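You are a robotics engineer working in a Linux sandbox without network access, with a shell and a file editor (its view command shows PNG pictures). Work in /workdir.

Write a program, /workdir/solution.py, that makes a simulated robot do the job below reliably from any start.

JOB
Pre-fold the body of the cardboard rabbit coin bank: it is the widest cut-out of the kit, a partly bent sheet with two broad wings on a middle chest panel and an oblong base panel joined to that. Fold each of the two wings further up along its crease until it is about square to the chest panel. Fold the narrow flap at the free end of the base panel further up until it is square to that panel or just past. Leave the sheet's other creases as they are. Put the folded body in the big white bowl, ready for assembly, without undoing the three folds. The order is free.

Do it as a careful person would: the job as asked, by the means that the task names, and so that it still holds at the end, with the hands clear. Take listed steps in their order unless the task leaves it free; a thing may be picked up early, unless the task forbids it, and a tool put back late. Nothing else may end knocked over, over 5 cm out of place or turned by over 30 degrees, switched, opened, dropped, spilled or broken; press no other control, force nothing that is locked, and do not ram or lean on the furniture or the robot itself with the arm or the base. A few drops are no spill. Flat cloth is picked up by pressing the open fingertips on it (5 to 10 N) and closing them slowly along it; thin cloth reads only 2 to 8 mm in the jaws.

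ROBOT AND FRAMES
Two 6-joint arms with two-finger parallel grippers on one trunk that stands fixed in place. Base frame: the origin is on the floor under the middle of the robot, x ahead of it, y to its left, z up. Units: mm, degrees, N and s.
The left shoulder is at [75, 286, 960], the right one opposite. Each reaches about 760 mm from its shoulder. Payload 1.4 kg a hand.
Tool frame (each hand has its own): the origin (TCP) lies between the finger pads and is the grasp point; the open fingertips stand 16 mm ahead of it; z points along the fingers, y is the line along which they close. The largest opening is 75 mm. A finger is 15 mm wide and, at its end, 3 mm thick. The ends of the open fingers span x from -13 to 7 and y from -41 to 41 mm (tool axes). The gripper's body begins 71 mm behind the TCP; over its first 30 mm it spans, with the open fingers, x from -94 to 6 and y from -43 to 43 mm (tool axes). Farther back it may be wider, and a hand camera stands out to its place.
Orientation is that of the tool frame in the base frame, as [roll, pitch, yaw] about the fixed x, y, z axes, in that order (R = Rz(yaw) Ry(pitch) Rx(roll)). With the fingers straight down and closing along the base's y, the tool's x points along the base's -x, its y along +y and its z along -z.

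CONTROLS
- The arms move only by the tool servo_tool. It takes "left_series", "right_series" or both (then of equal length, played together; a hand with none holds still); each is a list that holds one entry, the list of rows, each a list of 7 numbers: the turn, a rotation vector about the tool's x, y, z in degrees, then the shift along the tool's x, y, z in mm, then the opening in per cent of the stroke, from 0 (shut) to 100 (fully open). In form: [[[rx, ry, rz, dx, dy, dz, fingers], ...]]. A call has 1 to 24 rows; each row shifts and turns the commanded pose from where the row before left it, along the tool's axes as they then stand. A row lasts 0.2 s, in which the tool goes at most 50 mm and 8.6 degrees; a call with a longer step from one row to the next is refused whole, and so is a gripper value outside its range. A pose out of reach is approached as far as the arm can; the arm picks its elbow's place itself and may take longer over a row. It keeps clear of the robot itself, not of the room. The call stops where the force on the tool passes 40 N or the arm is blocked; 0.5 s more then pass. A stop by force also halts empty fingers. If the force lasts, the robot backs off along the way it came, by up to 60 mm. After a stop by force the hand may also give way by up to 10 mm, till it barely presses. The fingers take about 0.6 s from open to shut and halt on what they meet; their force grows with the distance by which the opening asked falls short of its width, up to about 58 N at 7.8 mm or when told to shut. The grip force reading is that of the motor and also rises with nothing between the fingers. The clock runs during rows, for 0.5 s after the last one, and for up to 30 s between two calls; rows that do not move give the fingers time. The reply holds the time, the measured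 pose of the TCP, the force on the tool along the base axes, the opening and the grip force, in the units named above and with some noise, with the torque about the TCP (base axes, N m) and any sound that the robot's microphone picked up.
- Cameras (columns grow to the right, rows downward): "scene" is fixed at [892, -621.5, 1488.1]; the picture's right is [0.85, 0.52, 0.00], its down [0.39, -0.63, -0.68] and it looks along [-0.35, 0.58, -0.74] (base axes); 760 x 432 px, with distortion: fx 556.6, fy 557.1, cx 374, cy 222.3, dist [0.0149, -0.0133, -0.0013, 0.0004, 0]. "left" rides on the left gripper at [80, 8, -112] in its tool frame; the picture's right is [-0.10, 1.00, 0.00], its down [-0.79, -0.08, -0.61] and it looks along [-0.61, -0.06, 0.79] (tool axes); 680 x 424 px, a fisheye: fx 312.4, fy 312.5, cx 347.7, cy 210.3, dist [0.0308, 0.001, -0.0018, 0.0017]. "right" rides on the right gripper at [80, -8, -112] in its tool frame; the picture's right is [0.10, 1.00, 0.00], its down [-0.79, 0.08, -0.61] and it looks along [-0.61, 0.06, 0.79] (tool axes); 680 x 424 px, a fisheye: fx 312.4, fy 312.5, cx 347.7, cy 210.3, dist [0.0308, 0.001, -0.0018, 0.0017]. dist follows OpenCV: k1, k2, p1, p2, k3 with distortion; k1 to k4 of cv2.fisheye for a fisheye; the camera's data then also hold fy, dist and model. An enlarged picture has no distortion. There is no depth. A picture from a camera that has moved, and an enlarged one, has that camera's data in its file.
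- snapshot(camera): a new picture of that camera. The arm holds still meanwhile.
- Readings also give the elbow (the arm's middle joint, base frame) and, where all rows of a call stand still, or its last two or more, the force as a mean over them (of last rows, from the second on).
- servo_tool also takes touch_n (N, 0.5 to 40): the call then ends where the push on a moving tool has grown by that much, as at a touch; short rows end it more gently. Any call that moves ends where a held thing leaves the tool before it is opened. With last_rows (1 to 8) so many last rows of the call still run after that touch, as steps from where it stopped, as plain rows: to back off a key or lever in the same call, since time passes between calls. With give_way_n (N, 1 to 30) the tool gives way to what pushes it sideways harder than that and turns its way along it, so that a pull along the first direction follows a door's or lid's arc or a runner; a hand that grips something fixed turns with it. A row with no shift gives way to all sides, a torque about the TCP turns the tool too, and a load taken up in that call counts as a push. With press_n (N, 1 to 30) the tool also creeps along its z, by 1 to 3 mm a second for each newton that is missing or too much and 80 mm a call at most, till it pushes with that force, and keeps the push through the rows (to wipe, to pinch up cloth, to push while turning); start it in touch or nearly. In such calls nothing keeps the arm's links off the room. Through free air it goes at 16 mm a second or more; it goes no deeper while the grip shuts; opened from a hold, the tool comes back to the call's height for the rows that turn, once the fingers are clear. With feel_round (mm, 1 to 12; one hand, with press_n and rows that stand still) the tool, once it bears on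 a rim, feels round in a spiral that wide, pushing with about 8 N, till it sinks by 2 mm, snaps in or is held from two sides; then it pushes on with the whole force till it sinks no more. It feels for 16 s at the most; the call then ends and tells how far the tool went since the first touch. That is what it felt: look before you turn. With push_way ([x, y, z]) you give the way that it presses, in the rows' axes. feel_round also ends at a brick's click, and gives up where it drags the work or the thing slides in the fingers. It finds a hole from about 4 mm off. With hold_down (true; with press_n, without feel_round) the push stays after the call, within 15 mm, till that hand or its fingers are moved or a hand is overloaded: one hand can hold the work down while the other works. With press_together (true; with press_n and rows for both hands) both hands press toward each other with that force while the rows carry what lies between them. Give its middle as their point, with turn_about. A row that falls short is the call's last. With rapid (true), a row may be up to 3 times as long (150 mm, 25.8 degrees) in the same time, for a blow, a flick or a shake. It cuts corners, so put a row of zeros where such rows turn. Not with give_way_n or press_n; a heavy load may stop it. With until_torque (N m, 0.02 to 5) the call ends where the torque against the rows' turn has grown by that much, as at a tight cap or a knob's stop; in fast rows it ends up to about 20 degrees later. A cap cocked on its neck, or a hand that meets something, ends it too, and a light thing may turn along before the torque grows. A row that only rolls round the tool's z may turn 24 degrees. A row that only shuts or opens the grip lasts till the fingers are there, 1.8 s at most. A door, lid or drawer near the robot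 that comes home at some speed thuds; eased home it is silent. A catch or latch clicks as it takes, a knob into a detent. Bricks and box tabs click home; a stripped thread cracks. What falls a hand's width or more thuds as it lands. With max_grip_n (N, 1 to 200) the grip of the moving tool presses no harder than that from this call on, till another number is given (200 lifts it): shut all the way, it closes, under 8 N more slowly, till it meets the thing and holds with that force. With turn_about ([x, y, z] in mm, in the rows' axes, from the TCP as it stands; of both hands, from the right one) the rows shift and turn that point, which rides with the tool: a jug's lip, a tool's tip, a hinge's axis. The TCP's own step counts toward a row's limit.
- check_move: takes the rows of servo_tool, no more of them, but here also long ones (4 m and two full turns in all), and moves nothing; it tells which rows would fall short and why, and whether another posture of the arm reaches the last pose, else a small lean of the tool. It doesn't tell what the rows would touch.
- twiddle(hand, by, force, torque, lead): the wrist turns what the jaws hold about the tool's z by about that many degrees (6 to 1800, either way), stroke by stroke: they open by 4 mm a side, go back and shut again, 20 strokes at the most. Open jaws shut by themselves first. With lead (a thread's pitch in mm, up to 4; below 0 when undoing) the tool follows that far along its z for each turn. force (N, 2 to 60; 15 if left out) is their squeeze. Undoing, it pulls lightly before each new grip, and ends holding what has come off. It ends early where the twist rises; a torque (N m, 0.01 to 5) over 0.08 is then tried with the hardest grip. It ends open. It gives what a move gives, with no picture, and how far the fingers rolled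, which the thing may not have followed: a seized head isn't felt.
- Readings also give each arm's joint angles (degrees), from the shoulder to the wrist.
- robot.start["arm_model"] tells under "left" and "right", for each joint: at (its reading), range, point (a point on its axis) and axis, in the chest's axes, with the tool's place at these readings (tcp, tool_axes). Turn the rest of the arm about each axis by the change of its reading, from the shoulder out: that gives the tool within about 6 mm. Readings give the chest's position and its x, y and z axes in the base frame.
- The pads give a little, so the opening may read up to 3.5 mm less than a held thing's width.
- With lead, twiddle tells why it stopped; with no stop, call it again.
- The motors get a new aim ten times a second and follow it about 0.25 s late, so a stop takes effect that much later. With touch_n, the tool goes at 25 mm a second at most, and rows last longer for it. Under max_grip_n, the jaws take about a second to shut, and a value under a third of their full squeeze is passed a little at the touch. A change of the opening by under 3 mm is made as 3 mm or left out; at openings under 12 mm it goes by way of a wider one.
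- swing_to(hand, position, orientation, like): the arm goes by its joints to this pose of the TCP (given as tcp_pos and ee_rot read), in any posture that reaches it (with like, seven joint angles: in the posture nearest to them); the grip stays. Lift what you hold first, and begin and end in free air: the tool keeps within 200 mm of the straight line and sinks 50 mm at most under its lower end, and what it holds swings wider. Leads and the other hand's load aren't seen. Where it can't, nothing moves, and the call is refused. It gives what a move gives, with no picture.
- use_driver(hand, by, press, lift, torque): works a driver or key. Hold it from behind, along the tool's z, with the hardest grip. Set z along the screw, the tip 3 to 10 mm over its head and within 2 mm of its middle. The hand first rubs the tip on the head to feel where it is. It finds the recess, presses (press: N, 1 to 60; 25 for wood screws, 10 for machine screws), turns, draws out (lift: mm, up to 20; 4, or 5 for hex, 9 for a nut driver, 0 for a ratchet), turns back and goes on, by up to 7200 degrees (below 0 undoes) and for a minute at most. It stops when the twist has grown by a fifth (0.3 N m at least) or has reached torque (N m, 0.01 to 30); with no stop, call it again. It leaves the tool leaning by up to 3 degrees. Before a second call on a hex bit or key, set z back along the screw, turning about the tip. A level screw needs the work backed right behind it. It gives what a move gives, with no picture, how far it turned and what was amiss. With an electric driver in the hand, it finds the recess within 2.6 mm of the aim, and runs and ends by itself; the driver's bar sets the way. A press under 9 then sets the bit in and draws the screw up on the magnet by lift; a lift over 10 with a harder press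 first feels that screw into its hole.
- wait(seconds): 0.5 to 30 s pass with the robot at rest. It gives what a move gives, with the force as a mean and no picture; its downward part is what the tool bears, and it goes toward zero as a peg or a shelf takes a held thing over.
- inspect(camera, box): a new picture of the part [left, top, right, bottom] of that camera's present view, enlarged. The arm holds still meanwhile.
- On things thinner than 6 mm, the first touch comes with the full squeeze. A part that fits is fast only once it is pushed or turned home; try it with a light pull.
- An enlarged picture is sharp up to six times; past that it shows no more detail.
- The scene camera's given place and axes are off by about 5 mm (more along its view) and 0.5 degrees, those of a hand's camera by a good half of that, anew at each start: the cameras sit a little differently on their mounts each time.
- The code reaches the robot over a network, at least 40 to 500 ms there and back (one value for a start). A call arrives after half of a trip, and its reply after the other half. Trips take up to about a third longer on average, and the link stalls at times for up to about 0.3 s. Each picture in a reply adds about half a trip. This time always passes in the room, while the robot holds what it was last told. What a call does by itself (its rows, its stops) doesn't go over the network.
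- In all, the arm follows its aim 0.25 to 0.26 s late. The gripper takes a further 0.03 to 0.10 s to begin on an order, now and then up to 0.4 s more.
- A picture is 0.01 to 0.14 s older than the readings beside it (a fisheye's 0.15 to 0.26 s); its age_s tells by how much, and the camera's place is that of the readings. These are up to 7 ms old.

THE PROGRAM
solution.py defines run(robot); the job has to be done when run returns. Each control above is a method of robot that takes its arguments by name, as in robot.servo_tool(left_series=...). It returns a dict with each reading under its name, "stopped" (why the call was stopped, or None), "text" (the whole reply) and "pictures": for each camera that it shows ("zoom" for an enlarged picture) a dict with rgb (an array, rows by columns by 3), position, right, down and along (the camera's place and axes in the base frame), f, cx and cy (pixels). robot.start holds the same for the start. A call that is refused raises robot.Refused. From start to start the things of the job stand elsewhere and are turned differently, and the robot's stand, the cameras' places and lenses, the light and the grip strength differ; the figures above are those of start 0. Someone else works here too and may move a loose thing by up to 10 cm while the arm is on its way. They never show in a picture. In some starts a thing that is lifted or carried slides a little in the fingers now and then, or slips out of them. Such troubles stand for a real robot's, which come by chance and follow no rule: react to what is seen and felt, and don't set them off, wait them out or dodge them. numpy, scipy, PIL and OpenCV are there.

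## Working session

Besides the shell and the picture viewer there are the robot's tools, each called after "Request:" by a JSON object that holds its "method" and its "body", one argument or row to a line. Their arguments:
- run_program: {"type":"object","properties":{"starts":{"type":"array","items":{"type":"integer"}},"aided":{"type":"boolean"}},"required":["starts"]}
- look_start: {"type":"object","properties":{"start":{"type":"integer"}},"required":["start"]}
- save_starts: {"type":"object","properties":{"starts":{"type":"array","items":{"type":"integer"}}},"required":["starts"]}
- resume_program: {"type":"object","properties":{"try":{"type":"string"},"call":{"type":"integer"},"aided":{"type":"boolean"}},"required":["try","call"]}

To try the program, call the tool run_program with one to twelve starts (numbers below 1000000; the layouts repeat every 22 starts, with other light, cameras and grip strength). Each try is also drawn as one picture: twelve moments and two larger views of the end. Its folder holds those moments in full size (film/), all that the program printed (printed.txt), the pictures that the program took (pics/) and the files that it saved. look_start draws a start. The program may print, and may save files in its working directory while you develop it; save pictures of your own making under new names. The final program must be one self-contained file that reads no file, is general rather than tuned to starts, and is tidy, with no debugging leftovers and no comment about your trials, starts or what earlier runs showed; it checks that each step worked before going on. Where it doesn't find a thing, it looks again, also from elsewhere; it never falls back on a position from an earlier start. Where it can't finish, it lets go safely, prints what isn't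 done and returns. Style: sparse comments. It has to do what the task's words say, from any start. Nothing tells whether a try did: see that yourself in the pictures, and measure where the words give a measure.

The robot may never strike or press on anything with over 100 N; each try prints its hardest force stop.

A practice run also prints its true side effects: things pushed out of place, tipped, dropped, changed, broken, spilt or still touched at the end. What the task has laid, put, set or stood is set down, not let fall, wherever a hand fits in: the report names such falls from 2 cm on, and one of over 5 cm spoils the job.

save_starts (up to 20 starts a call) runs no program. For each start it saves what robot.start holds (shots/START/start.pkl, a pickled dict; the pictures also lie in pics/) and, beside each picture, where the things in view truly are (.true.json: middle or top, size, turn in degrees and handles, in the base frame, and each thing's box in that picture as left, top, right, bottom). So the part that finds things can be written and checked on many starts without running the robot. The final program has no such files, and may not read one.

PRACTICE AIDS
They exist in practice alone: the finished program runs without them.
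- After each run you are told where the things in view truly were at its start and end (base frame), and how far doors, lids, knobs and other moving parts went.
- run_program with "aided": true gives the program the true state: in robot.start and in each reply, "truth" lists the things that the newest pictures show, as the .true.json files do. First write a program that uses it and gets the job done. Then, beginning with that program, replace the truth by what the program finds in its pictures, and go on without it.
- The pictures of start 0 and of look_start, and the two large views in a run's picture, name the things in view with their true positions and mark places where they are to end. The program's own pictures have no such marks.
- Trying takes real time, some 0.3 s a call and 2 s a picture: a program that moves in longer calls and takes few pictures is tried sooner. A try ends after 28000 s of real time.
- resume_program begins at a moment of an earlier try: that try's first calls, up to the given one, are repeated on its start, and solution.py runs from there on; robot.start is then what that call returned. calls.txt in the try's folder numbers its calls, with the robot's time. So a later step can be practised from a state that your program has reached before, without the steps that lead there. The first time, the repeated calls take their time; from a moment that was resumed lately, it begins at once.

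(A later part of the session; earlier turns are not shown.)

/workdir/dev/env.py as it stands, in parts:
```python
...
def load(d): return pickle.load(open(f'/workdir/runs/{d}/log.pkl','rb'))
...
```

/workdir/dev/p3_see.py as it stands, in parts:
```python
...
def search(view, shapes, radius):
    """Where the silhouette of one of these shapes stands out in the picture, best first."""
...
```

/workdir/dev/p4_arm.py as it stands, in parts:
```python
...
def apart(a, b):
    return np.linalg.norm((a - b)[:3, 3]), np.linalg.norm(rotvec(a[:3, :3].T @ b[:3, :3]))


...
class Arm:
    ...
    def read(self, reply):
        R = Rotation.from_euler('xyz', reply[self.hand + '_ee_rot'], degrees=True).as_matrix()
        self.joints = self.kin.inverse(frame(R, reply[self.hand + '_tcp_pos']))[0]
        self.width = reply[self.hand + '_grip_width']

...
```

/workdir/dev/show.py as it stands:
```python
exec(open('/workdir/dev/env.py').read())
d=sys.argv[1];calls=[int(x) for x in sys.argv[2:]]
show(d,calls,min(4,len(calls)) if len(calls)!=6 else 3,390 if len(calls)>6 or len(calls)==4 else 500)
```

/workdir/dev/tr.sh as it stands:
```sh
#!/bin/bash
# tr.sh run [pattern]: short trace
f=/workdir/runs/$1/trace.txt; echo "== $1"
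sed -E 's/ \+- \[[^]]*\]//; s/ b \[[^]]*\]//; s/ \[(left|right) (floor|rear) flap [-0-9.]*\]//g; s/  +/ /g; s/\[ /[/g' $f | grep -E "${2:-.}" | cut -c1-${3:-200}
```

Request:
{"method": "run_program", "body": {
  "starts": [101,102,103,104,105,106,107,108]
}}

```text
start 101: the program ran to its end; ended at 242 s after 144 calls; force stops 0; side effects: none; picture: runs/017_start101/film.png
truly, at the start (base frame, mm): base end flap middle [326.0, -50.0, 772.0], turned to 45.0 degrees (shut 0.0, open 98.0); left side panel middle [413.0, -11.0, 777.0], turned to 44.9 degrees (shut 0.0, open 82.0); right side panel middle [413.0, -89.0, 777.0], turned to 45.0 degrees (shut 0.0, open 82.0); cardboard body sheet middle [353.0, -50.0, 764.0], turned -90.0 degrees; sponge bowl middle [580.0, -150.0, 794.0], turned -90.0 degrees; right rear flap middle [412.0, -113.0, 799.0], turned to 2.0 degrees (shut 0.0, open 94.0); right floor flap middle [384.0, -102.0, 780.0], turned to 2.0 degrees (shut 0.0, open 109.0); left rear flap middle [412.0, 13.0, 799.0], turned to -0.0 degrees (shut 0.0, open 94.0); right base tab middle [355.0, -87.0, 764.0], turned to 5.0 degrees (shut 0.0, open 109.0); left floor flap middle [384.0, 1.0, 780.0], turned to 3.0 degrees (shut 0.0, open 109.0); right top flap middle [437.0, -95.0, 790.0], turned to -0.0 degrees (shut 0.0, open 85.0); left base tab middle [355.0, -13.0, 764.0], turned to -0.0 degrees (shut 0.0, open 109.0); left top flap middle [437.0, -5.0, 790.0], turned to -0.0 degrees (shut 0.0, open 85.0); chest panel middle [403.0, -50.0, 761.0], turned to 7.9 degrees (shut 0.0, open 99.0); right neck tab middle [441.0, -68.0, 766.0], turned to -0.0 degrees (shut 0.0, open 75.0); rump panel middle [450.0, -305.0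, 769.0], turned to 33.0 degrees (shut 0.0, open 29.0)
truly, at the end (base frame, mm): base end flap middle [553.0, -195.0, 810.0], turned to 97.4 degrees (shut 0.0, open 98.0); left side panel middle [571.0, -117.0, 817.0], turned to 87.0 degrees (shut 0.0, open 82.0); right side panel middle [612.0, -142.0, 815.0], turned to 89.6 degrees (shut 0.0, open 82.0); cardboard body sheet middle [564.0, -176.0, 800.0], turned -31.0 degrees; sponge bowl middle [580.0, -150.0, 794.0], turned -90.0 degrees; cardboard offcut middle [441.0, 410.0, 761.0], turned -20.0 degrees; cardboard tail middle [461.0, -444.0, 761.0], turned -86.0 degrees; cardboard offcut middle [488.0, 471.0, 761.0], turned 60.0 degrees; rump panel middle [450.0, -305.0, 769.0], turned to 33.0 degrees (shut 0.0, open 29.0); tail slit lip middle [453.0, -305.0, 767.0], turned to -0.0 degrees (shut 0.0, open 92.0); cardboard carrot middle [472.0, -477.0, 761.0], turned 114.0 degrees; right back tab middle [480.0, -333.0, 764.0], turned to 48.0 degrees (shut 0.0, open 85.0); cardboard back strip with ears middle [480.0, -310.0, 761.0], turned -100.0 degrees; right cheek panel middle [541.0, -400.0, 786.0], turned to 90.0 degrees (shut 0.0, open 90.0); right whisker flap middle [540.0, -436.0, 784.0], turned to 76.0 degrees (shut 0.0, open 80.0); right shoulder flap middle [512.0, -461.0, 761.0], turned to -0.0 degrees (shut 0.0, open -108.0)
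truly, parts that move: base end flap turns from 0 (shut) to 98 (open) degrees: 45 at the start, 45 to 102.9 on the way, 97.4 at the end; left side panel turns from 0 (shut) to 82 (open) degrees: 44.9 at the start, 43.7 to 96.7 on the way, 87 at the end; right side panel turns from 0 (shut) to 82 (open) degrees: 45 at the start, 43.6 to 96.5 on the way, 89.6 at the end; right rear flap turns from 0 (shut) to 94 (open) degrees: 2 at the start, 2 to 2 on the way, 2 at the end; right floor flap turns from 0 (shut) to 109 (open) degrees: 2 at the start, -0.8 to 2.5 on the way, 1.9 at the end; left rear flap turns from 0 (shut) to 94 (open) degrees: -0 at the start, -0 to 0.1 on the way, -0 at the end; right base tab turns from 0 (shut) to 109 (open) degrees: 5 at the start, 5 to 5 on the way, 5 at the end; left floor flap turns from 0 (shut) to 109 (open) degrees: 3 at the start, 0.8 to 5.4 on the way, 4.6 at the end
END #144 t 241.6 cpu 13

start 102: the program ran to its end; ended at 366 s after 217 calls; force stops 0; side effects: none; picture: runs/017_start102/film.png
truly, at the start (base frame, mm): base end flap middle [426.0, -50.0, 772.0], turned to 45.0 degrees (shut 0.0, open 98.0); left side panel middle [513.0, -11.0, 777.0], turned to 44.9 degrees (shut 0.0, open 82.0); right side panel middle [513.0, -89.0, 777.0], turned to 45.0 degrees (shut 0.0, open 82.0); cardboard body sheet middle [453.0, -50.0, 764.0], turned -90.0 degrees; sponge bowl middle [680.0, -150.0, 794.0], turned -90.0 degrees; right base tab middle [455.0, -87.0, 764.0], turned to 5.0 degrees (shut 0.0, open 109.0); right floor flap middle [484.0, -102.0, 780.0], turned to 2.0 degrees (shut 0.0, open 109.0); right rear flap middle [512.0, -113.0, 799.0], turned to 2.0 degrees (shut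 0.0, open 94.0); left base tab middle [455.0, -13.0, 764.0], turned to -0.0 degrees (shut 0.0, open 109.0); right top flap middle [537.0, -95.0, 790.0], turned to -0.0 degrees (shut 0.0, open 85.0); left floor flap middle [484.0, 1.0, 780.0], turned to 3.0 degrees (shut 0.0, open 109.0); chest panel middle [503.0, -50.0, 761.0], turned to 7.9 degrees (shut 0.0, open 99.0); left rear flap middle [512.0, 13.0, 799.0], turned to -0.0 degrees (shut 0.0, open 94.0); left top flap middle [537.0, -5.0, 790.0], turned to -0.0 degrees (shut 0.0, open 85.0); left neck tab middle [541.0, -32.0, 766.0], turned to -0.0 degrees (shut 0.0, open 75.0); rump panel middle [550.0, -305.0, 769.0], turned to 33.0 degrees (shut 0.0, open 29.0)
truly, at the end (base frame, mm): base end flap middle [735.0, -142.0, 824.0], turned to 96.3 degrees (shut 0.0, open 98.0); left side panel middle [664.0, -180.0, 816.0], turned to 89.8 degrees (shut 0.0, open 82.0); right side panel middle [656.0, -134.0, 811.0], turned to 90.9 degrees (shut 0.0, open 82.0); cardboard body sheet middle [717.0, -147.0, 810.0], turned 100.0 degrees; sponge bowl middle [680.0, -150.0, 794.0], turned -90.0 degrees; cardboard offcut middle [541.0, 410.0, 761.0], turned -20.0 degrees; cardboard tail middle [561.0, -444.0, 761.0], turned -86.0 degrees; rump panel middle [550.0, -305.0, 769.0], turned to 33.0 degrees (shut 0.0, open 29.0); tail slit lip middle [553.0, -305.0, 767.0], turned to -0.0 degrees (shut 0.0, open 92.0); cardboard carrot middle [572.0, -478.0, 761.0], turned 114.0 degrees; cardboard offcut middle [570.0, 350.0, 761.0], turned -140.0 degrees; right back tab middle [580.0, -333.0, 764.0], turned to 48.0 degrees (shut 0.0, open 85.0); cardboard offcut middle [553.0, 280.0, 761.0], turned -70.0 degrees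; cardboard back strip with ears middle [580.0, -310.0, 761.0], turned -100.0 degrees; cardboard offcut middle [588.0, 471.0, 761.0], turned 60.0 degrees; left back tab middle [587.0, -289.0, 765.0], turned to 62.0 degrees (shut 0.0, open 85.0)
truly, parts that move: base end flap turns from 0 (shut) to 98 (open) degrees: 45 at the start, 45 to 101.7 on the way, 96.3 at the end; left side panel turns from 0 (shut) to 82 (open) degrees: 44.9 at the start, 43.7 to 99.8 on the way, 89.8 at the end; right side panel turns from 0 (shut) to 82 (open) degrees: 45 at the start, 43.4 to 100.3 on the way, 90.9 at the end; right base tab turns from 0 (shut) to 109 (open) degrees: 5 at the start, 5 to 5 on the way, 5 at the end; right floor flap turns from 0 (shut) to 109 (open) degrees: 2 at the start, -1.2 to 2.6 on the way, 1.5 at the end; right rear flap turns from 0 (shut) to 94 (open) degrees: 2 at the start, 2 to 2 on the way, 2 at the end; left base tab turns from 0 (shut) to 109 (open) degrees: -0 at the start, -0 to 0.7 on the way, 0.2 at the end; right top flap turns from 0 (shut) to 85 (open) degrees: -0 at the start, -0.2 to -0 on the way, -0 at the end
END #217 t 366.1 cpu 19

start 103: the program ran to its end; ended at 287 s after 156 calls; force stops 0; side effects: none; picture: runs/017_start103/film.png
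truly, at the start (base frame, mm): base end flap middle [476.0, -50.0, 772.0], turned to 45.0 degrees (shut 0.0, open 98.0); left side panel middle [563.0, -11.0, 777.0], turned to 44.9 degrees (shut 0.0, open 82.0); right side panel middle [563.0, -89.0, 777.0], turned to 45.0 degrees (shut 0.0, open 82.0); cardboard body sheet middle [503.0, -50.0, 764.0], turned -90.0 degrees; sponge bowl middle [730.0, -150.0, 794.0], turned -90.0 degrees; right base tab middle [505.0, -87.0, 764.0], turned to 5.0 degrees (shut 0.0, open 109.0); right floor flap middle [534.0, -102.0, 780.0], turned to 2.0 degrees (shut 0.0, open 109.0); right rear flap middle [562.0, -113.0, 799.0], turned to 2.0 degrees (shut 0.0, open 94.0); left base tab middle [505.0, -13.0, 764.0], turned to -0.0 degrees (shut 0.0, open 109.0); left floor flap middle [534.0, 1.0, 780.0], turned to 3.0 degrees (shut 0.0, open 109.0); right top flap middle [587.0, -95.0, 790.0], turned to -0.0 degrees (shut 0.0, open 85.0); chest panel middle [553.0, -50.0, 761.0], turned to 7.9 degrees (shut 0.0, open 99.0); left rear flap middle [562.0, 13.0, 799.0], turned to -0.0 degrees (shut 0.0, open 94.0); left top flap middle [587.0, -5.0, 790.0], turned to -0.0 degrees (shut 0.0, open 85.0); right neck tab middle [591.0, -68.0, 766.0], turned to -0.0 degrees (shut 0.0, open 75.0); rump panel middle [600.0, -305.0, 769.0], turned to 33.0 degrees (shut 0.0, open 29.0)
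truly, at the end (base frame, mm): base end flap middle [698.0, -180.0, 796.0], turned to 96.1 degrees (shut 0.0, open 98.0); left side panel middle [737.0, -116.0, 822.0], turned to 90.6 degrees (shut 0.0, open 82.0); right side panel middle [766.0, -154.0, 829.0], turned to 87.3 degrees (shut 0.0, open 82.0); cardboard body sheet middle [717.0, -166.0, 793.0], turned -53.0 degrees; sponge bowl middle [730.0, -150.0, 794.0], turned -90.0 degrees; cardboard offcut middle [591.0, 410.0, 761.0], turned -20.0 degrees; cardboard tail middle [611.0, -444.0, 761.0], turned -86.0 degrees; rump panel middle [600.0, -305.0, 769.0], turned to 33.0 degrees (shut 0.0, open 29.0); cardboard carrot middle [622.0, -478.0, 761.0], turned 114.0 degrees; right back tab middle [630.0, -333.0, 764.0], turned to 48.0 degrees (shut 0.0, open 85.0); cardboard back strip with ears middle [630.0, -310.0, 761.0], turned -100.0 degrees; cardboard offcut middle [638.0, 471.0, 761.0], turned 60.0 degrees; left back tab middle [637.0, -289.0, 765.0], turned to 62.0 degrees (shut 0.0, open 85.0); right shoulder flap middle [662.0, -461.0, 761.0], turned to -0.0 degrees (shut 0.0, open -108.0); coin middle [585.0, -650.0, 761.0], turned -90.0 degrees; left shoulder flap middle [673.0, -429.0, 761.0], turned to 0.0 degrees (shut 0.0, open -108.0)
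truly, parts that move: base end flap turns from 0 (shut) to 98 (open) degrees: 45 at the start, 45 to 101.5 on the way, 96.1 at the end; left side panel turns from 0 (shut) to 82 (open) degrees: 44.9 at the start, 42.5 to 100.1 on the way, 90.6 at the end; right side panel turns from 0 (shut) to 82 (open) degrees: 45 at the start, 43.1 to 95.2 on the way, 87.3 at the end; right base tab turns from 0 (shut) to 109 (open) degrees: 5 at the start, 5 to 5 on the way, 5 at the end; right floor flap turns from 0 (shut) to 109 (open) degrees: 2 at the start, -1 to 2.6 on the way, 0.3 at the end; right rear flap turns from 0 (shut) to 94 (open) degrees: 2 at the start, 2 to 2 on the way, 2 at the end; left base tab turns from 0 (shut) to 109 (open) degrees: -0 at the start, -0 to 0.5 on the way, 0.2 at the end; left floor flap turns from 0 (shut) to 109 (open) degrees: 3 at the start, 0.7 to 5.3 on the way, 4.9 at the end
END #156 t 287.0 cpu 15

start 104: the program ran to its end; ended at 231 s after 148 calls; force stops 0; side effects: none; picture: runs/017_start104/film.png
truly, at the start (base frame, mm): base end flap middle [426.0, 0.0, 772.0], turned to 45.0 degrees (shut 0.0, open 98.0); left side panel middle [513.0, 39.0, 777.0], turned to 44.9 degrees (shut 0.0, open 82.0); right side panel middle [513.0, -39.0, 777.0], turned to 45.0 degrees (shut 0.0, open 82.0); cardboard body sheet middle [453.0, 0.0, 764.0], turned -90.0 degrees; sponge bowl middle [680.0, -100.0, 794.0], turned -90.0 degrees; right floor flap middle [484.0, -52.0, 780.0], turned to 2.0 degrees (shut 0.0, open 109.0); right rear flap middle [512.0, -63.0, 799.0], turned to 2.0 degrees (shut 0.0, open 94.0); right base tab middle [455.0, -37.0, 764.0], turned to 5.0 degrees (shut 0.0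, open 109.0); left floor flap middle [484.0, 51.0, 780.0], turned to 3.0 degrees (shut 0.0, open 109.0); left rear flap middle [512.0, 63.0, 799.0], turned to -0.0 degrees (shut 0.0, open 94.0); left base tab middle [455.0, 37.0, 764.0], turned to -0.0 degrees (shut 0.0, open 109.0); right top flap middle [537.0, -45.0, 790.0], turned to -0.0 degrees (shut 0.0, open 85.0); left top flap middle [537.0, 45.0, 790.0], turned to -0.0 degrees (shut 0.0, open 85.0); chest panel middle [503.0, 0.0, 761.0], turned to 7.9 degrees (shut 0.0, open 99.0); rump panel middle [550.0, -255.0, 769.0], turned to 33.0 degrees (shut 0.0, open 29.0); right neck tab middle [541.0, -18.0, 766.0], turned to -0.0 degrees (shut 0.0, open 75.0)
truly, at the end (base frame, mm): base end flap middle [634.0, -85.0, 802.0], turned to 97.2 degrees (shut 0.0, open 98.0); left side panel middle [712.0, -85.0, 820.0], turned to 86.4 degrees (shut 0.0, open 82.0); right side panel middle [696.0, -133.0, 821.0], turned to 84.6 degrees (shut 0.0, open 82.0); cardboard body sheet middle [656.0, -93.0, 795.0], turned -109.0 degrees; sponge bowl middle [680.0, -100.0, 794.0], turned -90.0 degrees; cardboard tail middle [561.0, -394.0, 761.0], turned -86.0 degrees; cardboard carrot middle [573.0, -428.0, 761.0], turned 114.0 degrees; rump panel middle [550.0, -255.0, 769.0], turned to 33.0 degrees (shut 0.0, open 29.0); coin middle [535.0, -600.0, 761.0], turned -90.0 degrees; tail slit lip middle [553.0, -255.0, 767.0], turned to -0.0 degrees (shut 0.0, open 92.0); right back tab middle [580.0, -283.0, 764.0], turned to 48.0 degrees (shut 0.0, open 85.0); right shoulder flap middle [612.0, -411.0, 761.0], turned to -0.0 degrees (shut 0.0, open -108.0); cardboard back strip with ears middle [580.0, -260.0, 761.0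], turned -100.0 degrees; right whisker flap middle [640.0, -386.0, 784.0], turned to 76.0 degrees (shut 0.0, open 80.0); left shoulder flap middle [623.0, -379.0, 761.0], turned to 0.0 degrees (shut 0.0, open -108.0); right cheek panel middle [641.0, -350.0, 786.0], turned to 90.0 degrees (shut 0.0, open 90.0)
truly, parts that move: base end flap turns from 0 (shut) to 98 (open) degrees: 45 at the start, 45 to 103.4 on the way, 97.2 at the end; left side panel turns from 0 (shut) to 82 (open) degrees: 44.9 at the start, 42.6 to 94.1 on the way, 86.4 at the end; right side panel turns from 0 (shut) to 82 (open) degrees: 45 at the start, 43.7 to 94.6 on the way, 84.6 at the end; right floor flap turns from 0 (shut) to 109 (open) degrees: 2 at the start, -1 to 2.5 on the way, -0.3 at the end; right rear flap turns from 0 (shut) to 94 (open) degrees: 2 at the start, 1.6 to 2 on the way, 1.7 at the end; right base tab turns from 0 (shut) to 109 (open) degrees: 5 at the start, 5 to 5 on the way, 5 at the end; left floor flap turns from 0 (shut) to 109 (open) degrees: 3 at the start, 0.5 to 4.7 on the way, 4.5 at the end; left rear flap turns from 0 (shut) to 94 (open) degrees: -0 at the start, -0 to -0 on the way, 0 at the end
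END #148 t 230.7 cpu 15

start 105: the program ran to its end; ended at 313 s after 198 calls; force stops 0; side effects: none; picture: runs/017_start105/film.png
truly, at the start (base frame, mm): base end flap middle [476.0, -100.0, 772.0], turned to 45.0 degrees (shut 0.0, open 98.0); left side panel middle [563.0, -61.0, 777.0], turned to 44.9 degrees (shut 0.0, open 82.0); right side panel middle [563.0, -139.0, 777.0], turned to 45.0 degrees (shut 0.0, open 82.0); cardboard body sheet middle [503.0, -100.0, 764.0], turned -90.0 degrees; sponge bowl middle [730.0, -200.0, 794.0], turned -90.0 degrees; right base tab middle [505.0, -137.0, 764.0], turned to 5.0 degrees (shut 0.0, open 109.0); right floor flap middle [534.0, -152.0, 780.0], turned to 2.0 degrees (shut 0.0, open 109.0); left base tab middle [505.0, -63.0, 764.0], turned to -0.0 degrees (shut 0.0, open 109.0); right rear flap middle [562.0, -163.0, 799.0], turned to 2.0 degrees (shut 0.0, open 94.0); left floor flap middle [534.0, -49.0, 780.0], turned to 3.0 degrees (shut 0.0, open 109.0); left rear flap middle [562.0, -37.0, 799.0], turned to -0.0 degrees (shut 0.0, open 94.0); chest panel middle [553.0, -100.0, 761.0], turned to 7.9 degrees (shut 0.0, open 99.0); right top flap middle [587.0, -145.0, 790.0], turned to -0.0 degrees (shut 0.0, open 85.0); left top flap middle [587.0, -55.0, 790.0], turned to -0.0 degrees (shut 0.0, open 85.0); left neck tab middle [591.0, -82.0, 766.0], turned to -0.0 degrees (shut 0.0, open 75.0); rump panel middle [600.0, -355.0, 769.0], turned to 33.0 degrees (shut 0.0, open 29.0)
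truly, at the end (base frame, mm): base end flap middle [700.0, -232.0, 796.0], turned to 97.1 degrees (shut 0.0, open 98.0); left side panel middle [735.0, -165.0, 821.0], turned to 86.7 degrees (shut 0.0, open 82.0); right side panel middle [767.0, -202.0, 828.0], turned to 87.1 degrees (shut 0.0, open 82.0); cardboard body sheet middle [718.0, -217.0, 792.0], turned -50.0 degrees; sponge bowl middle [730.0, -200.0, 794.0], turned -90.0 degrees; cardboard offcut middle [591.0, 360.0, 761.0], turned -20.0 degrees; rump panel middle [600.0, -355.0, 769.0], turned to 33.0 degrees (shut 0.0, open 29.0); cardboard offcut middle [638.0, 421.0, 761.0], turned 60.0 degrees; cardboard tail middle [611.0, -494.0, 761.0], turned -86.0 degrees; cardboard offcut middle [620.0, 300.0, 761.0], turned -140.0 degrees; right back tab middle [630.0, -383.0, 764.0], turned to 48.0 degrees (shut 0.0, open 85.0); cardboard back strip with ears middle [630.0, -360.0, 761.0], turned -100.0 degrees; cardboard offcut middle [603.0, 230.0, 761.0], turned -70.0 degrees; cardboard carrot middle [622.0, -528.0, 761.0], turned 114.0 degrees; left back tab middle [637.0, -339.0, 765.0], turned to 62.0 degrees (shut 0.0, open 85.0); right head tab middle [662.0, -386.0, 762.0], turned to 12.0 degrees (shut 0.0, open 90.0)
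truly, parts that move: base end flap turns from 0 (shut) to 98 (open) degrees: 45 at the start, 45 to 100.7 on the way, 97.1 at the end; left side panel turns from 0 (shut) to 82 (open) degrees: 44.9 at the start, 43.1 to 95.9 on the way, 86.7 at the end; right side panel turns from 0 (shut) to 82 (open) degrees: 45 at the start, 43.9 to 95.6 on the way, 87.1 at the end; right base tab turns from 0 (shut) to 109 (open) degrees: 5 at the start, 5 to 5 on the way, 5 at the end; right floor flap turns from 0 (shut) to 109 (open) degrees: 2 at the start, -0.9 to 2.5 on the way, -0.1 at the end; left base tab turns from 0 (shut) to 109 (open) degrees: -0 at the start, -0 to 1 on the way, 0.4 at the end; right rear flap turns from 0 (shut) to 94 (open) degrees: 2 at the start, 2 to 2 on the way, 2 at the end; left floor flap turns from 0 (shut) to 109 (open) degrees: 3 at the start, 0.3 to 4.7 on the way, 4.5 at the end
END #198 t 312.6 cpu 16

start 106: the program ran to its end; ended at 292 s after 156 calls; force stops 0; side effects: none; picture: runs/017_start106/film.png
truly, at the start (base frame, mm): base end flap middle [376.0, 0.0, 772.0], turned to 45.0 degrees (shut 0.0, open 98.0); left side panel middle [463.0, 39.0, 777.0], turned to 44.9 degrees (shut 0.0, open 82.0); right side panel middle [463.0, -39.0, 777.0], turned to 45.0 degrees (shut 0.0, open 82.0); cardboard body sheet middle [403.0, 0.0, 764.0], turned -90.0 degrees; sponge bowl middle [630.0, -100.0, 794.0], turned -90.0 degrees; right rear flap middle [462.0, -63.0, 799.0], turned to 2.0 degrees (shut 0.0, open 94.0); right floor flap middle [434.0, -52.0, 780.0], turned to 2.0 degrees (shut 0.0, open 109.0); left floor flap middle [434.0, 51.0, 780.0], turned to 3.0 degrees (shut 0.0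, open 109.0); left base tab middle [405.0, 37.0, 764.0], turned to -0.0 degrees (shut 0.0, open 109.0); left rear flap middle [462.0, 63.0, 799.0], turned to -0.0 degrees (shut 0.0, open 94.0); right base tab middle [405.0, -37.0, 764.0], turned to 5.0 degrees (shut 0.0, open 109.0); right top flap middle [487.0, -45.0, 790.0], turned to -0.0 degrees (shut 0.0, open 85.0); left top flap middle [487.0, 45.0, 790.0], turned to -0.0 degrees (shut 0.0, open 85.0); rump panel middle [500.0, -255.0, 769.0], turned to 33.0 degrees (shut 0.0, open 29.0); chest panel middle [453.0, 0.0, 761.0], turned to 7.9 degrees (shut 0.0, open 99.0); right neck tab middle [491.0, -18.0, 766.0], turned to -0.0 degrees (shut 0.0, open 75.0)
truly, at the end (base frame, mm): base end flap middle [588.0, -98.0, 794.0], turned to 96.9 degrees (shut 0.0, open 98.0); left side panel middle [657.0, -76.0, 829.0], turned to 90.6 degrees (shut 0.0, open 82.0); right side panel middle [658.0, -124.0, 825.0], turned to 87.1 degrees (shut 0.0, open 82.0); cardboard body sheet middle [612.0, -97.0, 792.0], turned -89.0 degrees; sponge bowl middle [630.0, -100.0, 794.0], turned -90.0 degrees; cardboard tail middle [511.0, -394.0, 761.0], turned -86.0 degrees; cardboard carrot middle [523.0, -428.0, 761.0], turned 114.0 degrees; rump panel middle [500.0, -255.0, 769.0], turned to 33.0 degrees (shut 0.0, open 29.0); tail slit lip middle [503.0, -255.0, 767.0], turned to -0.0 degrees (shut 0.0, open 92.0); right back tab middle [530.0, -283.0, 764.0], turned to 48.0 degrees (shut 0.0, open 85.0); right shoulder flap middle [562.0, -411.0, 761.0], turned to -0.0 degrees (shut 0.0, open -108.0); coin middle [485.0, -600.0, 761.0], turned -90.0 degrees; right whisker flap middle [590.0, -386.0, 784.0], turned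 to 76.0 degrees (shut 0.0, open 80.0); left shoulder flap middle [573.0, -379.0, 761.0], turned to 0.0 degrees (shut 0.0, open -108.0); cardboard back strip with ears middle [530.0, -260.0, 761.0], turned -100.0 degrees; right cheek panel middle [591.0, -350.0, 786.0], turned to 90.0 degrees (shut 0.0, open 90.0)
truly, parts that move: base end flap turns from 0 (shut) to 98 (open) degrees: 45 at the start, 45 to 103.9 on the way, 96.9 at the end; left side panel turns from 0 (shut) to 82 (open) degrees: 44.9 at the start, 43.8 to 99 on the way, 90.6 at the end; right side panel turns from 0 (shut) to 82 (open) degrees: 45 at the start, 43.9 to 96.3 on the way, 87.1 at the end; right rear flap turns from 0 (shut) to 94 (open) degrees: 2 at the start, 2 to 2 on the way, 2 at the end; right floor flap turns from 0 (shut) to 109 (open) degrees: 2 at the start, -1.2 to 2.5 on the way, 0.3 at the end; left floor flap turns from 0 (shut) to 109 (open) degrees: 3 at the start, 0.1 to 5.2 on the way, 5 at the end; left base tab turns from 0 (shut) to 109 (open) degrees: -0 at the start, -0 to -0 on the way, -0 at the end; left rear flap turns from 0 (shut) to 94 (open) degrees: -0 at the start, -0.2 to -0 on the way, 0 at the end
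END #156 t 291.4 cpu 14

start 107: the program ran to its end; ended at 298 s after 147 calls; force stops 0; side effects: none; picture: runs/017_start107/film.png
truly, at the start (base frame, mm): base end flap middle [376.0, -50.0, 772.0], turned to 45.0 degrees (shut 0.0, open 98.0); left side panel middle [463.0, -11.0, 777.0], turned to 44.9 degrees (shut 0.0, open 82.0); right side panel middle [463.0, -89.0, 777.0], turned to 45.0 degrees (shut 0.0, open 82.0); cardboard body sheet middle [403.0, -50.0, 764.0], turned -90.0 degrees; sponge bowl middle [630.0, -150.0, 794.0], turned -90.0 degrees; right rear flap middle [462.0, -113.0, 799.0], turned to 2.0 degrees (shut 0.0, open 94.0); right floor flap middle [434.0, -102.0, 780.0], turned to 2.0 degrees (shut 0.0, open 109.0); right base tab middle [405.0, -87.0, 764.0], turned to 5.0 degrees (shut 0.0, open 109.0); right top flap middle [487.0, -95.0, 790.0], turned to -0.0 degrees (shut 0.0, open 85.0); left floor flap middle [434.0, 1.0, 780.0], turned to 3.0 degrees (shut 0.0, open 109.0); left rear flap middle [462.0, 13.0, 799.0], turned to -0.0 degrees (shut 0.0, open 94.0); left base tab middle [405.0, -13.0, 764.0], turned to -0.0 degrees (shut 0.0, open 109.0); chest panel middle [453.0, -50.0, 761.0], turned to 7.9 degrees (shut 0.0, open 99.0); right neck tab middle [491.0, -68.0, 766.0], turned to -0.0 degrees (shut 0.0, open 75.0); left top flap middle [487.0, -5.0, 790.0], turned to -0.0 degrees (shut 0.0, open 85.0); rump panel middle [500.0, -305.0, 769.0], turned to 33.0 degrees (shut 0.0, open 29.0)
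truly, at the end (base frame, mm): base end flap middle [588.0, -126.0, 801.0], turned to 97.1 degrees (shut 0.0, open 98.0); left side panel middle [665.0, -143.0, 823.0], turned to 85.7 degrees (shut 0.0, open 82.0); right side panel middle [638.0, -187.0, 826.0], turned to 83.4 degrees (shut 0.0, open 82.0); cardboard body sheet middle [608.0, -139.0, 796.0], turned -122.0 degrees; sponge bowl middle [630.0, -150.0, 794.0], turned -90.0 degrees; cardboard tail middle [511.0, -444.0, 761.0], turned -86.0 degrees; rump panel middle [500.0, -305.0, 769.0], turned to 33.0 degrees (shut 0.0, open 29.0); cardboard carrot middle [522.0, -478.0, 761.0], turned 114.0 degrees; tail slit lip middle [503.0, -305.0, 767.0], turned to -0.0 degrees (shut 0.0, open 92.0); right back tab middle [530.0, -333.0, 764.0], turned to 48.0 degrees (shut 0.0, open 85.0); cardboard back strip with ears middle [530.0, -310.0, 761.0], turned -100.0 degrees; right shoulder flap middle [562.0, -461.0, 761.0], turned to -0.0 degrees (shut 0.0, open -108.0); right whisker flap middle [590.0, -436.0, 784.0], turned to 76.0 degrees (shut 0.0, open 80.0); right cheek panel middle [591.0, -400.0, 786.0], turned to 90.0 degrees (shut 0.0, open 90.0); left back tab middle [537.0, -289.0, 765.0], turned to 62.0 degrees (shut 0.0, open 85.0); left shoulder flap middle [573.0, -429.0, 761.0], turned to 0.0 degrees (shut 0.0, open -108.0)
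truly, parts that move: base end flap turns from 0 (shut) to 98 (open) degrees: 45 at the start, 45 to 100.7 on the way, 97.1 at the end; left side panel turns from 0 (shut) to 82 (open) degrees: 44.9 at the start, 43.7 to 93.6 on the way, 85.7 at the end; right side panel turns from 0 (shut) to 82 (open) degrees: 45 at the start, 43.1 to 94.6 on the way, 83.4 at the end; right rear flap turns from 0 (shut) to 94 (open) degrees: 2 at the start, 1.8 to 2 on the way, 1.8 at the end; right floor flap turns from 0 (shut) to 109 (open) degrees: 2 at the start, -1 to 2.9 on the way, -0.2 at the end; right base tab turns from 0 (shut) to 109 (open) degrees: 5 at the start, 5 to 5 on the way, 5 at the end; right top flap turns from 0 (shut) to 85 (open) degrees: -0 at the start, -0.1 to 0.1 on the way, -0 at the end; left floor flap turns from 0 (shut) to 109 (open) degrees: 3 at the start, 1.1 to 4.6 on the way, 4.6 at the end
END #147 t 298.1 cpu 15

start 108: the program ran to its end; ended at 275 s after 166 calls; force stops 0; side effects: none; picture: runs/017_start108/film.png
truly, at the start (base frame, mm): base end flap middle [376.0, -100.0, 772.0], turned to 45.0 degrees (shut 0.0, open 98.0); left side panel middle [463.0, -61.0, 777.0], turned to 44.9 degrees (shut 0.0, open 82.0); right side panel middle [463.0, -139.0, 777.0], turned to 45.0 degrees (shut 0.0, open 82.0); cardboard body sheet middle [403.0, -100.0, 764.0], turned -90.0 degrees; sponge bowl middle [630.0, -200.0, 794.0], turned -90.0 degrees; right rear flap middle [462.0, -163.0, 799.0], turned to 2.0 degrees (shut 0.0, open 94.0); right floor flap middle [434.0, -152.0, 780.0], turned to 2.0 degrees (shut 0.0, open 109.0); right base tab middle [405.0, -137.0, 764.0], turned to 5.0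 degrees (shut 0.0, open 109.0); left rear flap middle [462.0, -37.0, 799.0], turned to -0.0 degrees (shut 0.0, open 94.0); left floor flap middle [434.0, -49.0, 780.0], turned to 3.0 degrees (shut 0.0, open 109.0); left base tab middle [405.0, -63.0, 764.0], turned to -0.0 degrees (shut 0.0, open 109.0); right top flap middle [487.0, -145.0, 790.0], turned to -0.0 degrees (shut 0.0, open 85.0); rump panel middle [500.0, -355.0, 769.0], turned to 33.0 degrees (shut 0.0, open 29.0); left top flap middle [487.0, -55.0, 790.0], turned to -0.0 degrees (shut 0.0, open 85.0); chest panel middle [453.0, -100.0, 761.0], turned to 7.9 degrees (shut 0.0, open 99.0); left back tab middle [537.0, -339.0, 765.0], turned to 62.0 degrees (shut 0.0, open 85.0)
truly, at the end (base frame, mm): base end flap middle [589.0, -226.0, 802.0], turned to 97.9 degrees (shut 0.0, open 98.0); left side panel middle [640.0, -166.0, 822.0], turned to 87.2 degrees (shut 0.0, open 82.0); right side panel middle [664.0, -208.0, 824.0], turned to 90.0 degrees (shut 0.0, open 82.0); cardboard body sheet middle [609.0, -215.0, 796.0], turned -60.0 degrees; sponge bowl middle [630.0, -200.0, 794.0], turned -90.0 degrees; cardboard offcut middle [491.0, 360.0, 761.0], turned -20.0 degrees; cardboard offcut middle [538.0, 421.0, 761.0], turned 60.0 degrees; cardboard offcut middle [520.0, 300.0, 761.0], turned -140.0 degrees; rump panel middle [500.0, -355.0, 769.0], turned to 33.0 degrees (shut 0.0, open 29.0); tail slit lip middle [503.0, -355.0, 767.0], turned to -0.0 degrees (shut 0.0, open 92.0); cardboard offcut middle [503.0, 230.0, 761.0], turned -70.0 degrees; right back tab middle [530.0, -383.0, 764.0], turned to 48.0 degrees (shut 0.0, open 85.0); cardboard back strip with ears middle [530.0,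 -360.0, 761.0], turned -100.0 degrees; left back tab middle [537.0, -339.0, 765.0], turned to 62.0 degrees (shut 0.0, open 85.0); cardboard carrot middle [522.0, -528.0, 761.0], turned 114.0 degrees; right head tab middle [562.0, -386.0, 762.0], turned to 12.0 degrees (shut 0.0, open 90.0)
truly, parts that move: base end flap turns from 0 (shut) to 98 (open) degrees: 45 at the start, 45 to 103.5 on the way, 97.9 at the end; left side panel turns from 0 (shut) to 82 (open) degrees: 44.9 at the start, 43 to 96.7 on the way, 87.2 at the end; right side panel turns from 0 (shut) to 82 (open) degrees: 45 at the start, 43.6 to 96.3 on the way, 90 at the end; right rear flap turns from 0 (shut) to 94 (open) degrees: 2 at the start, 2 to 2 on the way, 2 at the end; right floor flap turns from 0 (shut) to 109 (open) degrees: 2 at the start, -0.6 to 2.5 on the way, 1.8 at the end; right base tab turns from 0 (shut) to 109 (open) degrees: 5 at the start, 5 to 5 on the way, 5 at the end; left rear flap turns from 0 (shut) to 94 (open) degrees: -0 at the start, -0 to -0 on the way, -0 at the end; left floor flap turns from 0 (shut) to 109 (open) degrees: 3 at the start, 0.5 to 5 on the way, 4.7 at the end
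END #166 t 274.6 cpu 15
```

```bash
cd /workdir/dev; cat > dist.py <<'E'
exec(open('/workdir/dev/env.py').read())
import re
for d in sorted(f for p in sys.argv[1:] for f in glob.glob('/workdir/runs/'+p)):
    t=open(d+'/trace.txt').read();n=d.split('/')[-1]
    ds=[float(x) for x in re.findall(r' d([\d.]+) ',t)]
    L=load(n);mv=[]
    for i,cam,kind,p0,a0,d0,p1,a1,share,length,_ in L[-1][2]['fits']:
        if kind=='Sheet' and re.search(r'#%d  hold'%i,t) and share>.8: mv.append(apart(p0,p1))
    steps=''.join(x[0] for x in re.findall(r' (PICK_UP|FOLD|DELIVER) ',t))
    w=re.findall(r'hold .*? w ([\d.]+)',t)
    print(n[4:],steps,'pinches',t.count('pinched'),'look',sorted(ds)[-3:],'hold',np.max(mv,0),'w',min(w),max(w),re.findall(r'sight .*?(\[.*?\])',t),re.findall(r'final .*best (\S+)\)',t))
E
python3 dist.py '016*' '017*'
```

```text
start1004 PFFFDP pinches 5 look [9.2, 14.0, 15.2] hold [1.3 1.4] w 0.6 0.6 ['[ -8.1 -12.    1.9]', '[-0.3 -0.   0.9]'] ['1.00/402']
start22 PFPFFDP pinches 6 look [8.3, 12.6, 22.5] hold [2.9 1.3] w 0.8 1.1 ['[-9.8 -7.8  3.5]', '[ 774.6 -204.3  831.5]'] ['0.97/336']
start25 PFFFDPDP pinches 6 look [5.5, 5.9, 6.8] hold [4.5 3.6] w 0.4 1.2 ['[ 729.1 -139.9  828. ]', '[ 729.1 -139.9  828. ]', '[-0.2 -3.1  0.8]', '[-0.2 -2.6  2.8]', '[ 728.9 -142.5  830.8]'] ['0.96/426']
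start32 PFFFDP pinches 5 look [15.3, 15.5, 15.6] hold [3.3 1.1] w 0.7 1.0 ['[  4.4 -12.1   2.8]', '[ 0.3 -0.2  0.8]'] ['1.00/478']
start33 PFFFDP pinches 5 look [5.5, 8.7, 10.7] hold [1.9 1.3] w 0.6 0.9 ['[2.1 2.9 3.8]', '[ 737.  -202.8  831.8]'] ['0.98/386']
start50017 PFPFFDP pinches 6 look [8.8, 9.5, 16.8] hold [1.8 1.5] w 0.7 1.0 ['[17.2  6.6  5.3]', '[0.3 1.4 0.3]'] ['0.97/380']
start101 PFFFDP pinches 5 look [7.4, 13.1, 13.2] hold [9.5 7.4] w 0.7 1.3 ['[-5.4 -9.3  1.1]'] ['0.93/366']
start102 PFFFPDP pinches 7 look [8.2, 9.7, 14.1] hold [1.3 1.3] w 0.6 0.9 ['[-12.1  -1.3   0.7]'] ['0.95/276']
start103 PFFFDP pinches 5 look [10.4, 12.6, 12.7] hold [11.4 15. ] w 0.8 0.8 ['[-8.6  7.6  0.8]'] ['0.88/344']
start104 PFFFDP pinches 5 look [9.3, 12.4, 16.6] hold [1.3 1.9] w 0.9 1.0 ['[ 1.1 -1.6  1.1]'] ['0.89/388']
start105 PFFFPDP pinches 6 look [8.7, 9.9, 12.1] hold [4.9 3.7] w 0.8 0.8 ['[ 749.1 -203.2  828. ]', '[-21.2   8.1   4.4]'] ['0.98/320']
start106 PFFFDP pinches 5 look [5.0, 6.9, 12.0] hold [1.9 1.3] w 0.8 0.8 ['[-4.8  4.8  0.8]'] ['0.98/444']
start107 PFFFDP pinches 5 look [4.1, 6.7, 9.2] hold [1.8 1.9] w 0.6 0.6 ['[ 4.3 -0.3  2. ]'] ['0.98/468']
start108 PFFFDP pinches 5 look [7.5, 10.6, 10.9] hold [1.6 1. ] w 0.9 0.9 ['[  5.9 -12.7   2.7]'] ['0.86/334']
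```

```bash
cd /workdir; for s in 101 103; do dev/tr.sh 017_start$s 'hold|PICK|final|pinched' 150; done; dev/tr.sh 017_start105 'hold|PICK|sight|watch' 150|tail -9;  dev/tr.sh 017_start102 'PICK|FOLD|pinched|look' 130 | sed -n 7,30p; cat runs/017_start103/printed.txt
```

```text
== 017_start101
#3 PICK_UP t 0.0 left left wing lean -30 flip -1 rating 16.5 [1.5 7. 7. ]
#14 pinched w 1.0 miss [-1.9 0.2 1.2] 
#16 hold 0.91/412 w 1.0 [382.7 -51.9 17.2] [-0.3 -0.1 0.3] [8.3 45.1 44.8 44.9] 
#18 hold 0.97/428 w 1.0 [405.6 -47. 17.9] [0.5 -0.3 -30. ] [8.1 44.9 44.4 44.7] 
#47 pinched w 0.3 miss [-0.2 -1.2 -0.4] 
#73 pinched w 0.7 miss [-0.4 0.2 -0.8] 
#96 pinched w 0.7 miss [-0. 1.2 -1. ] 
#105 PICK_UP t 184.5 right left wing lean -30 flip -1 rating 15.8 [0.5 7.2 7.5]
#121 pinched w 0.7 miss [-0.4 -1.2 1.8] 
#123 hold 0.89/386 w 0.7 [387.5 -52.3 14.4] [0.3 0.3 -30.2] [5.3 99. 89.3 89.2] 
#127 hold 1.00/430 w 1.3 [580.8 -141.6 82.5] [2.8 -7.2 59.8] [5.9 99. 88.2 89. ] 
#133 hold 1.00/416 w 1.3 [572.5 -154.2 73.1] [0.5 0.1 60. ] [6.2 99. 87.9 88.8] 
#144 final 0.93/360 (9 best 0.93/366) 0.93/364 [572.1 -152.5 31.3] [1.8 0.5 59.2] [14. 99. 87.4 88.8] 
== 017_start103
#3 PICK_UP t 0.0 left left wing lean -40 flip -1 rating 16.0 [1.5 7. 7. ]
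#17 pinched w 0.8 miss [0. 0.6 0.7] 
#20 hold 0.94/482 w 0.8 [520.1 -54.4 16.1] [-0.6 -1.1 -1.4] [8.5 44.8 45.3 44.4] 
#22 hold 1.00/528 w 0.8 [405.5 -73.7 17.5] [0.6 -0.2 -30.3] [8.3 44.8 44.8 44.5] 
#48 pinched w 0.3 miss [0.6 -0.6 0.6] 
#73 pinched w 0.8 miss [-5.7 -4. -1.6] 
#109 pinched w 0.8 miss [0.2 -1. 0.1] 
#118 PICK_UP t 220.7 right left wing lean -48 flip -1 rating 8.5 [1.2 3.1 7.3]
#133 pinched w 0.8 miss [0.2 -1. -0.1] 
#136 hold 0.82/352 (31 best 0.82/352) 0.26/104 w 0.8 [393.1 -70.3 16.8] [-0.6 0.4 -29.1] [6.1 98. 93.7 89.6] 
#140 hold 1.00/460 w 0.8 [732.1 -160. 89.7] [2.6 -19.5 38.2] [6.6 98. 91.5 88.8] 
#148 hold 0.89/376 w 0.8 [725.3 -150. 72.2] [1.6 -20.6 38.4] [7. 98. 90.8 87.8] 
#156 final 0.88/340 (9 best 0.88/344) 0.87/342 [725.9 -148. 35.2] [-1.7 -20.4 37.8] [13. 98. 90.3 86.6] 
#158 PICK_UP t 251.9 right left wing lean -55 flip -1 rating 14.9 [0. 6.9 7.8]
#171 hold 0.94/382 w 0.8 [402.8 -98.9 16.5] [0.4 0.8 -12.6] [5.8 99.5 88.5 88.5] 
#172 watch 1.00/454 [749.1 -203.2 828. ] 
#175 hold 1.00/468 w 0.8 [759.3 -202.4 94.3] [0.1 -23.3 30.6] [6.1 99.4 87.6 88.3] 
#176 sight 0.84/112 (9 best 0.89/110) 0.29/96 None [749.1 -203.2 828. ] rel [-10.2 -0.8 -26.3] 
#177 watch 0.80/234 [748.7 -203.6 828. ] 
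#179 hold 1.00/466 w 0.8 [754.6 -203.2 96.4] [1.1 -20.6 40.8] [6.4 99.4 87.3 88. ] 
#180 sight 0.99/218 (9 best 0.99/218) 0.99/218 [-21.2 8.1 4.4] [727.5 -195.5 832.4] rel [-27. 7.7 -24. ] 
#187 hold 0.95/398 w 0.8 [735.7 -195.2 76.9] [1.7 -20.4 40.6] [6.8 99.4 86.6 87.4] 
#21 pinched w 0.6 miss [1.4 0.1 0.3] 
#31 look 0.99/438 d2.2 [407.6 -71.8 0.2] [-0.5 -0.2 -30.1] [7.2 45.1 44. 44.3] 
#32 FOLD t 55.1 right end flap lean -15 flip -1 rating 13.5 [1.5 7. 7. ]
#38 look 0.98/566 (5 best 1.00/580) 1.00/580 d6.5 [413.3 -68.8 0.9] [-0.1 0. -34.6] [7.2 45.2 43.8 44.4] 
#41 look 1.00/424 d14.1 [401.1 -75.8 0.6] [-0. 0.1 -30.5] [6.8 45.2 43.8 44. ] 
#43 look 1.00/592 d2.0 [402.4 -74.3 1. ] [0.5 -0.1 -30.5] [6.4 44.9 43.6 44.2] 
#47 look 0.99/548 d2.9 [403.4 -76.9 0.7] [0.4 -0.1 -30.6] [6.5 44.9 43.4 44.3] 
#51 pinched w 0.6 miss [-0.1 0.9 -1. ] 
#59 look 1.00/404 d3.5 [402.4 -80.3 0.4] [0.1 0.1 -31.5] [5.7 98.5 43.5 44. ] 
#60 FOLD t 110.6 left left wing lean -30 flip -1 rating 10.7 [0.1 7. 7. ]
#65 look 1.00/616 d9.7 [408.4 -72.8 2.2] [-0.5 0.2 -30.7] [5. 98.4 44.1 44.2] 
#68 look 1.00/498 d3.5 [407.8 -75.7 0.4] [-0.8 0. -31.5] [5.5 98.7 44.3 44.1] 
#75 look 0.98/516 d1.8 [409.4 -75.8 1.4] [-0.9 -0.1 -31.2] [5.6 99.4 44.4 44.1] 
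#79 look 0.99/514 d0.9 [410.1 -75.5 1.1] [-0.8 -0.1 -31.1] [5.6 99.6 44.4 44.1] 
#80 pinched w 0.6 miss [-1.7 -1.4 -1.1] 
#97 look 1.00/476 d2.8 [410.5 -73. 2.5] [-0.8 0. -30.4] [5.3 99.6 94.5 43.9] 
#98 FOLD t 173.7 right right wing lean -30 flip 1 rating 15.0 [0.1 3.4 7. ]
#103 look 0.99/626 d8.2 [404. -77.7 0.9] [0.1 0.1 -30.5] [4.9 99.6 94.3 43.5] 
#108 look 1.00/560 d0.6 [404.2 -77.6 1.5] [0.3 -0.2 -30.4] [5.4 99.6 93.9 43.6] 
#115 look 0.98/558 d1.0 [403.4 -77.3 1.1] [0.3 -0.2 -30.3] [5.6 99.6 93.7 43.7] 
#116 pinched w 0.6 miss [-1.1 0. 0.7] 
#123 look 0.99/552 d3.7 [401.7 -74. 0.9] [-0.1 -0.1 -30.1] [5. 99.6 93.3 86.9] 
#125 look 0.99/570 d2.1 [403.1 -75.4 1.3] [-0.2 0. -30.6] [5. 99.6 93.1 87. ] 
#130 look 1.00/524 d0.3 [402.9 -75.6 1.1] [-0.1 -0.1 -30.5] [5.1 99.7 93.1 87.1] 
END #156 t 287.0 cpu 15  
```

```bash
cd /workdir/dev; dev=1; ./tr.sh 017_start103 '^#(5[6-9]|6|7|8)[0-9]? ' 130; python3 - <<'E'
exec(open('/workdir/dev/env.py').read())
L=load('017_start103')
for i in range(62,80):
    n,k,r=L[i]
    if n=='servo_tool':
        rows=np.array(k['left_series'][0]);print(i,len(rows),rows[:,3:6].sum(0),r['left_tcp_pos'],r['left_contact_force'],np.array(r['left_joint angles'])[[0,1,3,4,5,6]],r['left_grip_width'])
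    else: print(i,n)
E
python3 show.py 017_start101 123 127 133; cp ../pics/a.png ../pics/b.png;  python3 show.py 017_start105 176 180; python3 -c "
import cv2,numpy as np
a=cv2.imread('/workdir/pics/a.png');b=cv2.imread('/workdir/pics/b.png');cv2.imwrite('/workdir/pics/a.png',cv2.resize(np.hstack([b,a]),None,fx=.6,fy=.6,interpolation=cv2.INTER_AREA))"
```

```text
== 017_start103
#7 look 0.94/518 (5 best 1.00/554) 1.00/554 d1.2 [523.5 -54.6 0.8] [-0.1 0. -0.4] [8.4 44. 45.1 45.6] 
#56 look 1.00/420 d2.9 [398. -71. 0.3] [0.7 0.2 -30.1] [5.9 97.3 43.6 43.9] 
#57 watch 0.91/394 [725.6 -158.5 828. ] 
#57 FOLD t 108.2 left left wing lean -30 flip -1 rating 14.0 [1.2 7. 7. ]
#62 look 0.99/604 d10.4 [408.1 -73.3 1.4] [-0.3 0.2 -31.1] [5.5 97.2 44. 43.9] 
#64 look 1.00/524 d5.6 [408.9 -78.8 0.8] [-1.2 -0.2 -31. ] [6.3 97.7 44.2 43.7] 
#66 look 1.00/502 d2.7 [407.1 -80.7 1.2] [-1.1 -0.3 -31. ] [6.4 98.2 44.1 43.6] 
#73 pinched w 0.8 miss [-5.7 -4. -1.6] 
62 inspect
63 11 [-28.8 107.4  33.5] [477.7, -3.2, 820.6] [-8.1, 1.6, 1.2] [21.5 61.8 60.3 41.7 38.  -5.2] 19.8
64 inspect
65 8 [-1.1 -1.6 61.2] [468.8, -52.3, 787.7] [-5.8, 1.5, 2.1] [26.8 66.8 59.3 31.3 39.1  2.6] 19.8
66 inspect
67 2 [ -6.3 -10.8  -5.4] [469.0, -54.2, 786.4] [7.1, -2.3, -2.0] [27.  66.7 59.9 30.  39.3  3.2] 19.8
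68 2 [ 1.  -1.3 -1.5] [466.9, -53.6, 789.6] [8.0, -1.8, -1.4] [27.  65.5 61.6 29.2 39.3  3.2] 19.8
69 2 [9.  9.8 7.6] [467.1, -54.1, 790.0] [0.2, 0.3, 0.5] [27.1 65.6 61.1 29.6 39.5  3.2] 19.8
70 2 [-0.1  1.9 -1.8] [466.2, -52.1, 784.3] [-7.8, 2.9, 2.1] [26.8 66.7 60.5 30.2 39.   2.9] 19.5
71 2 [ -9.3 -11.6  -5.7] [465.4, -53.6, 785.4] [3.3, -1.5, -1.0] [27.1 66.3 60.9 29.7 39.1  3.1] 19.8
72 2 [-7.3 -3.  -2.7] [469.5, -55.4, 792.6] [1.5, -0.1, -2.4] [27.1 65.4 61.  29.  39.4  3.5] 19.8
73 7 [0. 0. 0.] [470.3, -56.3, 794.1] [3.5, -0.8, -0.1] [27.1 65.4 60.8 29.1 39.4  3.4] 0.8
74 14 [  3.7 -31.6   1.2] [448.4, -74.5, 806.5] [4.0, -3.1, -1.7] [44.  48.7 78.6 20.8 89.1 -3.8] 0.8
75 2 [15.7 -0.9 13.4] [447.2, -73.4, 802.6] [-1.4, 2.8, 1.6] [44.1 49.  78.7 20.8 89.2 -4.1] 0.8
76 2 [ 1.5 -2.7  1.5] [447.3, -74.7, 802.6] [0.5, 0.1, 3.0] [44.1 49.1 78.6 20.6 89.1 -3.9] 0.8
77 2 [-1.3  3.4 -0.7] [448.5, -73.3, 802.5] [-3.5, 4.4, 1.4] [43.9 49.2 78.6 20.6 89.  -4.1] 0.8
78 2 [ 2.  -2.6  0.9] [447.3, -74.6, 802.5] [-3.0, 3.9, 2.7] [44.1 49.2 78.5 20.7 89.1 -4.1] 0.8
79 2 [2.2 1.9 0.7] [448.3, -73.8, 802.4] [-3.4, 3.3, 2.2] [44.  49.4 77.9 21.3 89.1 -4.1] 0.8
```

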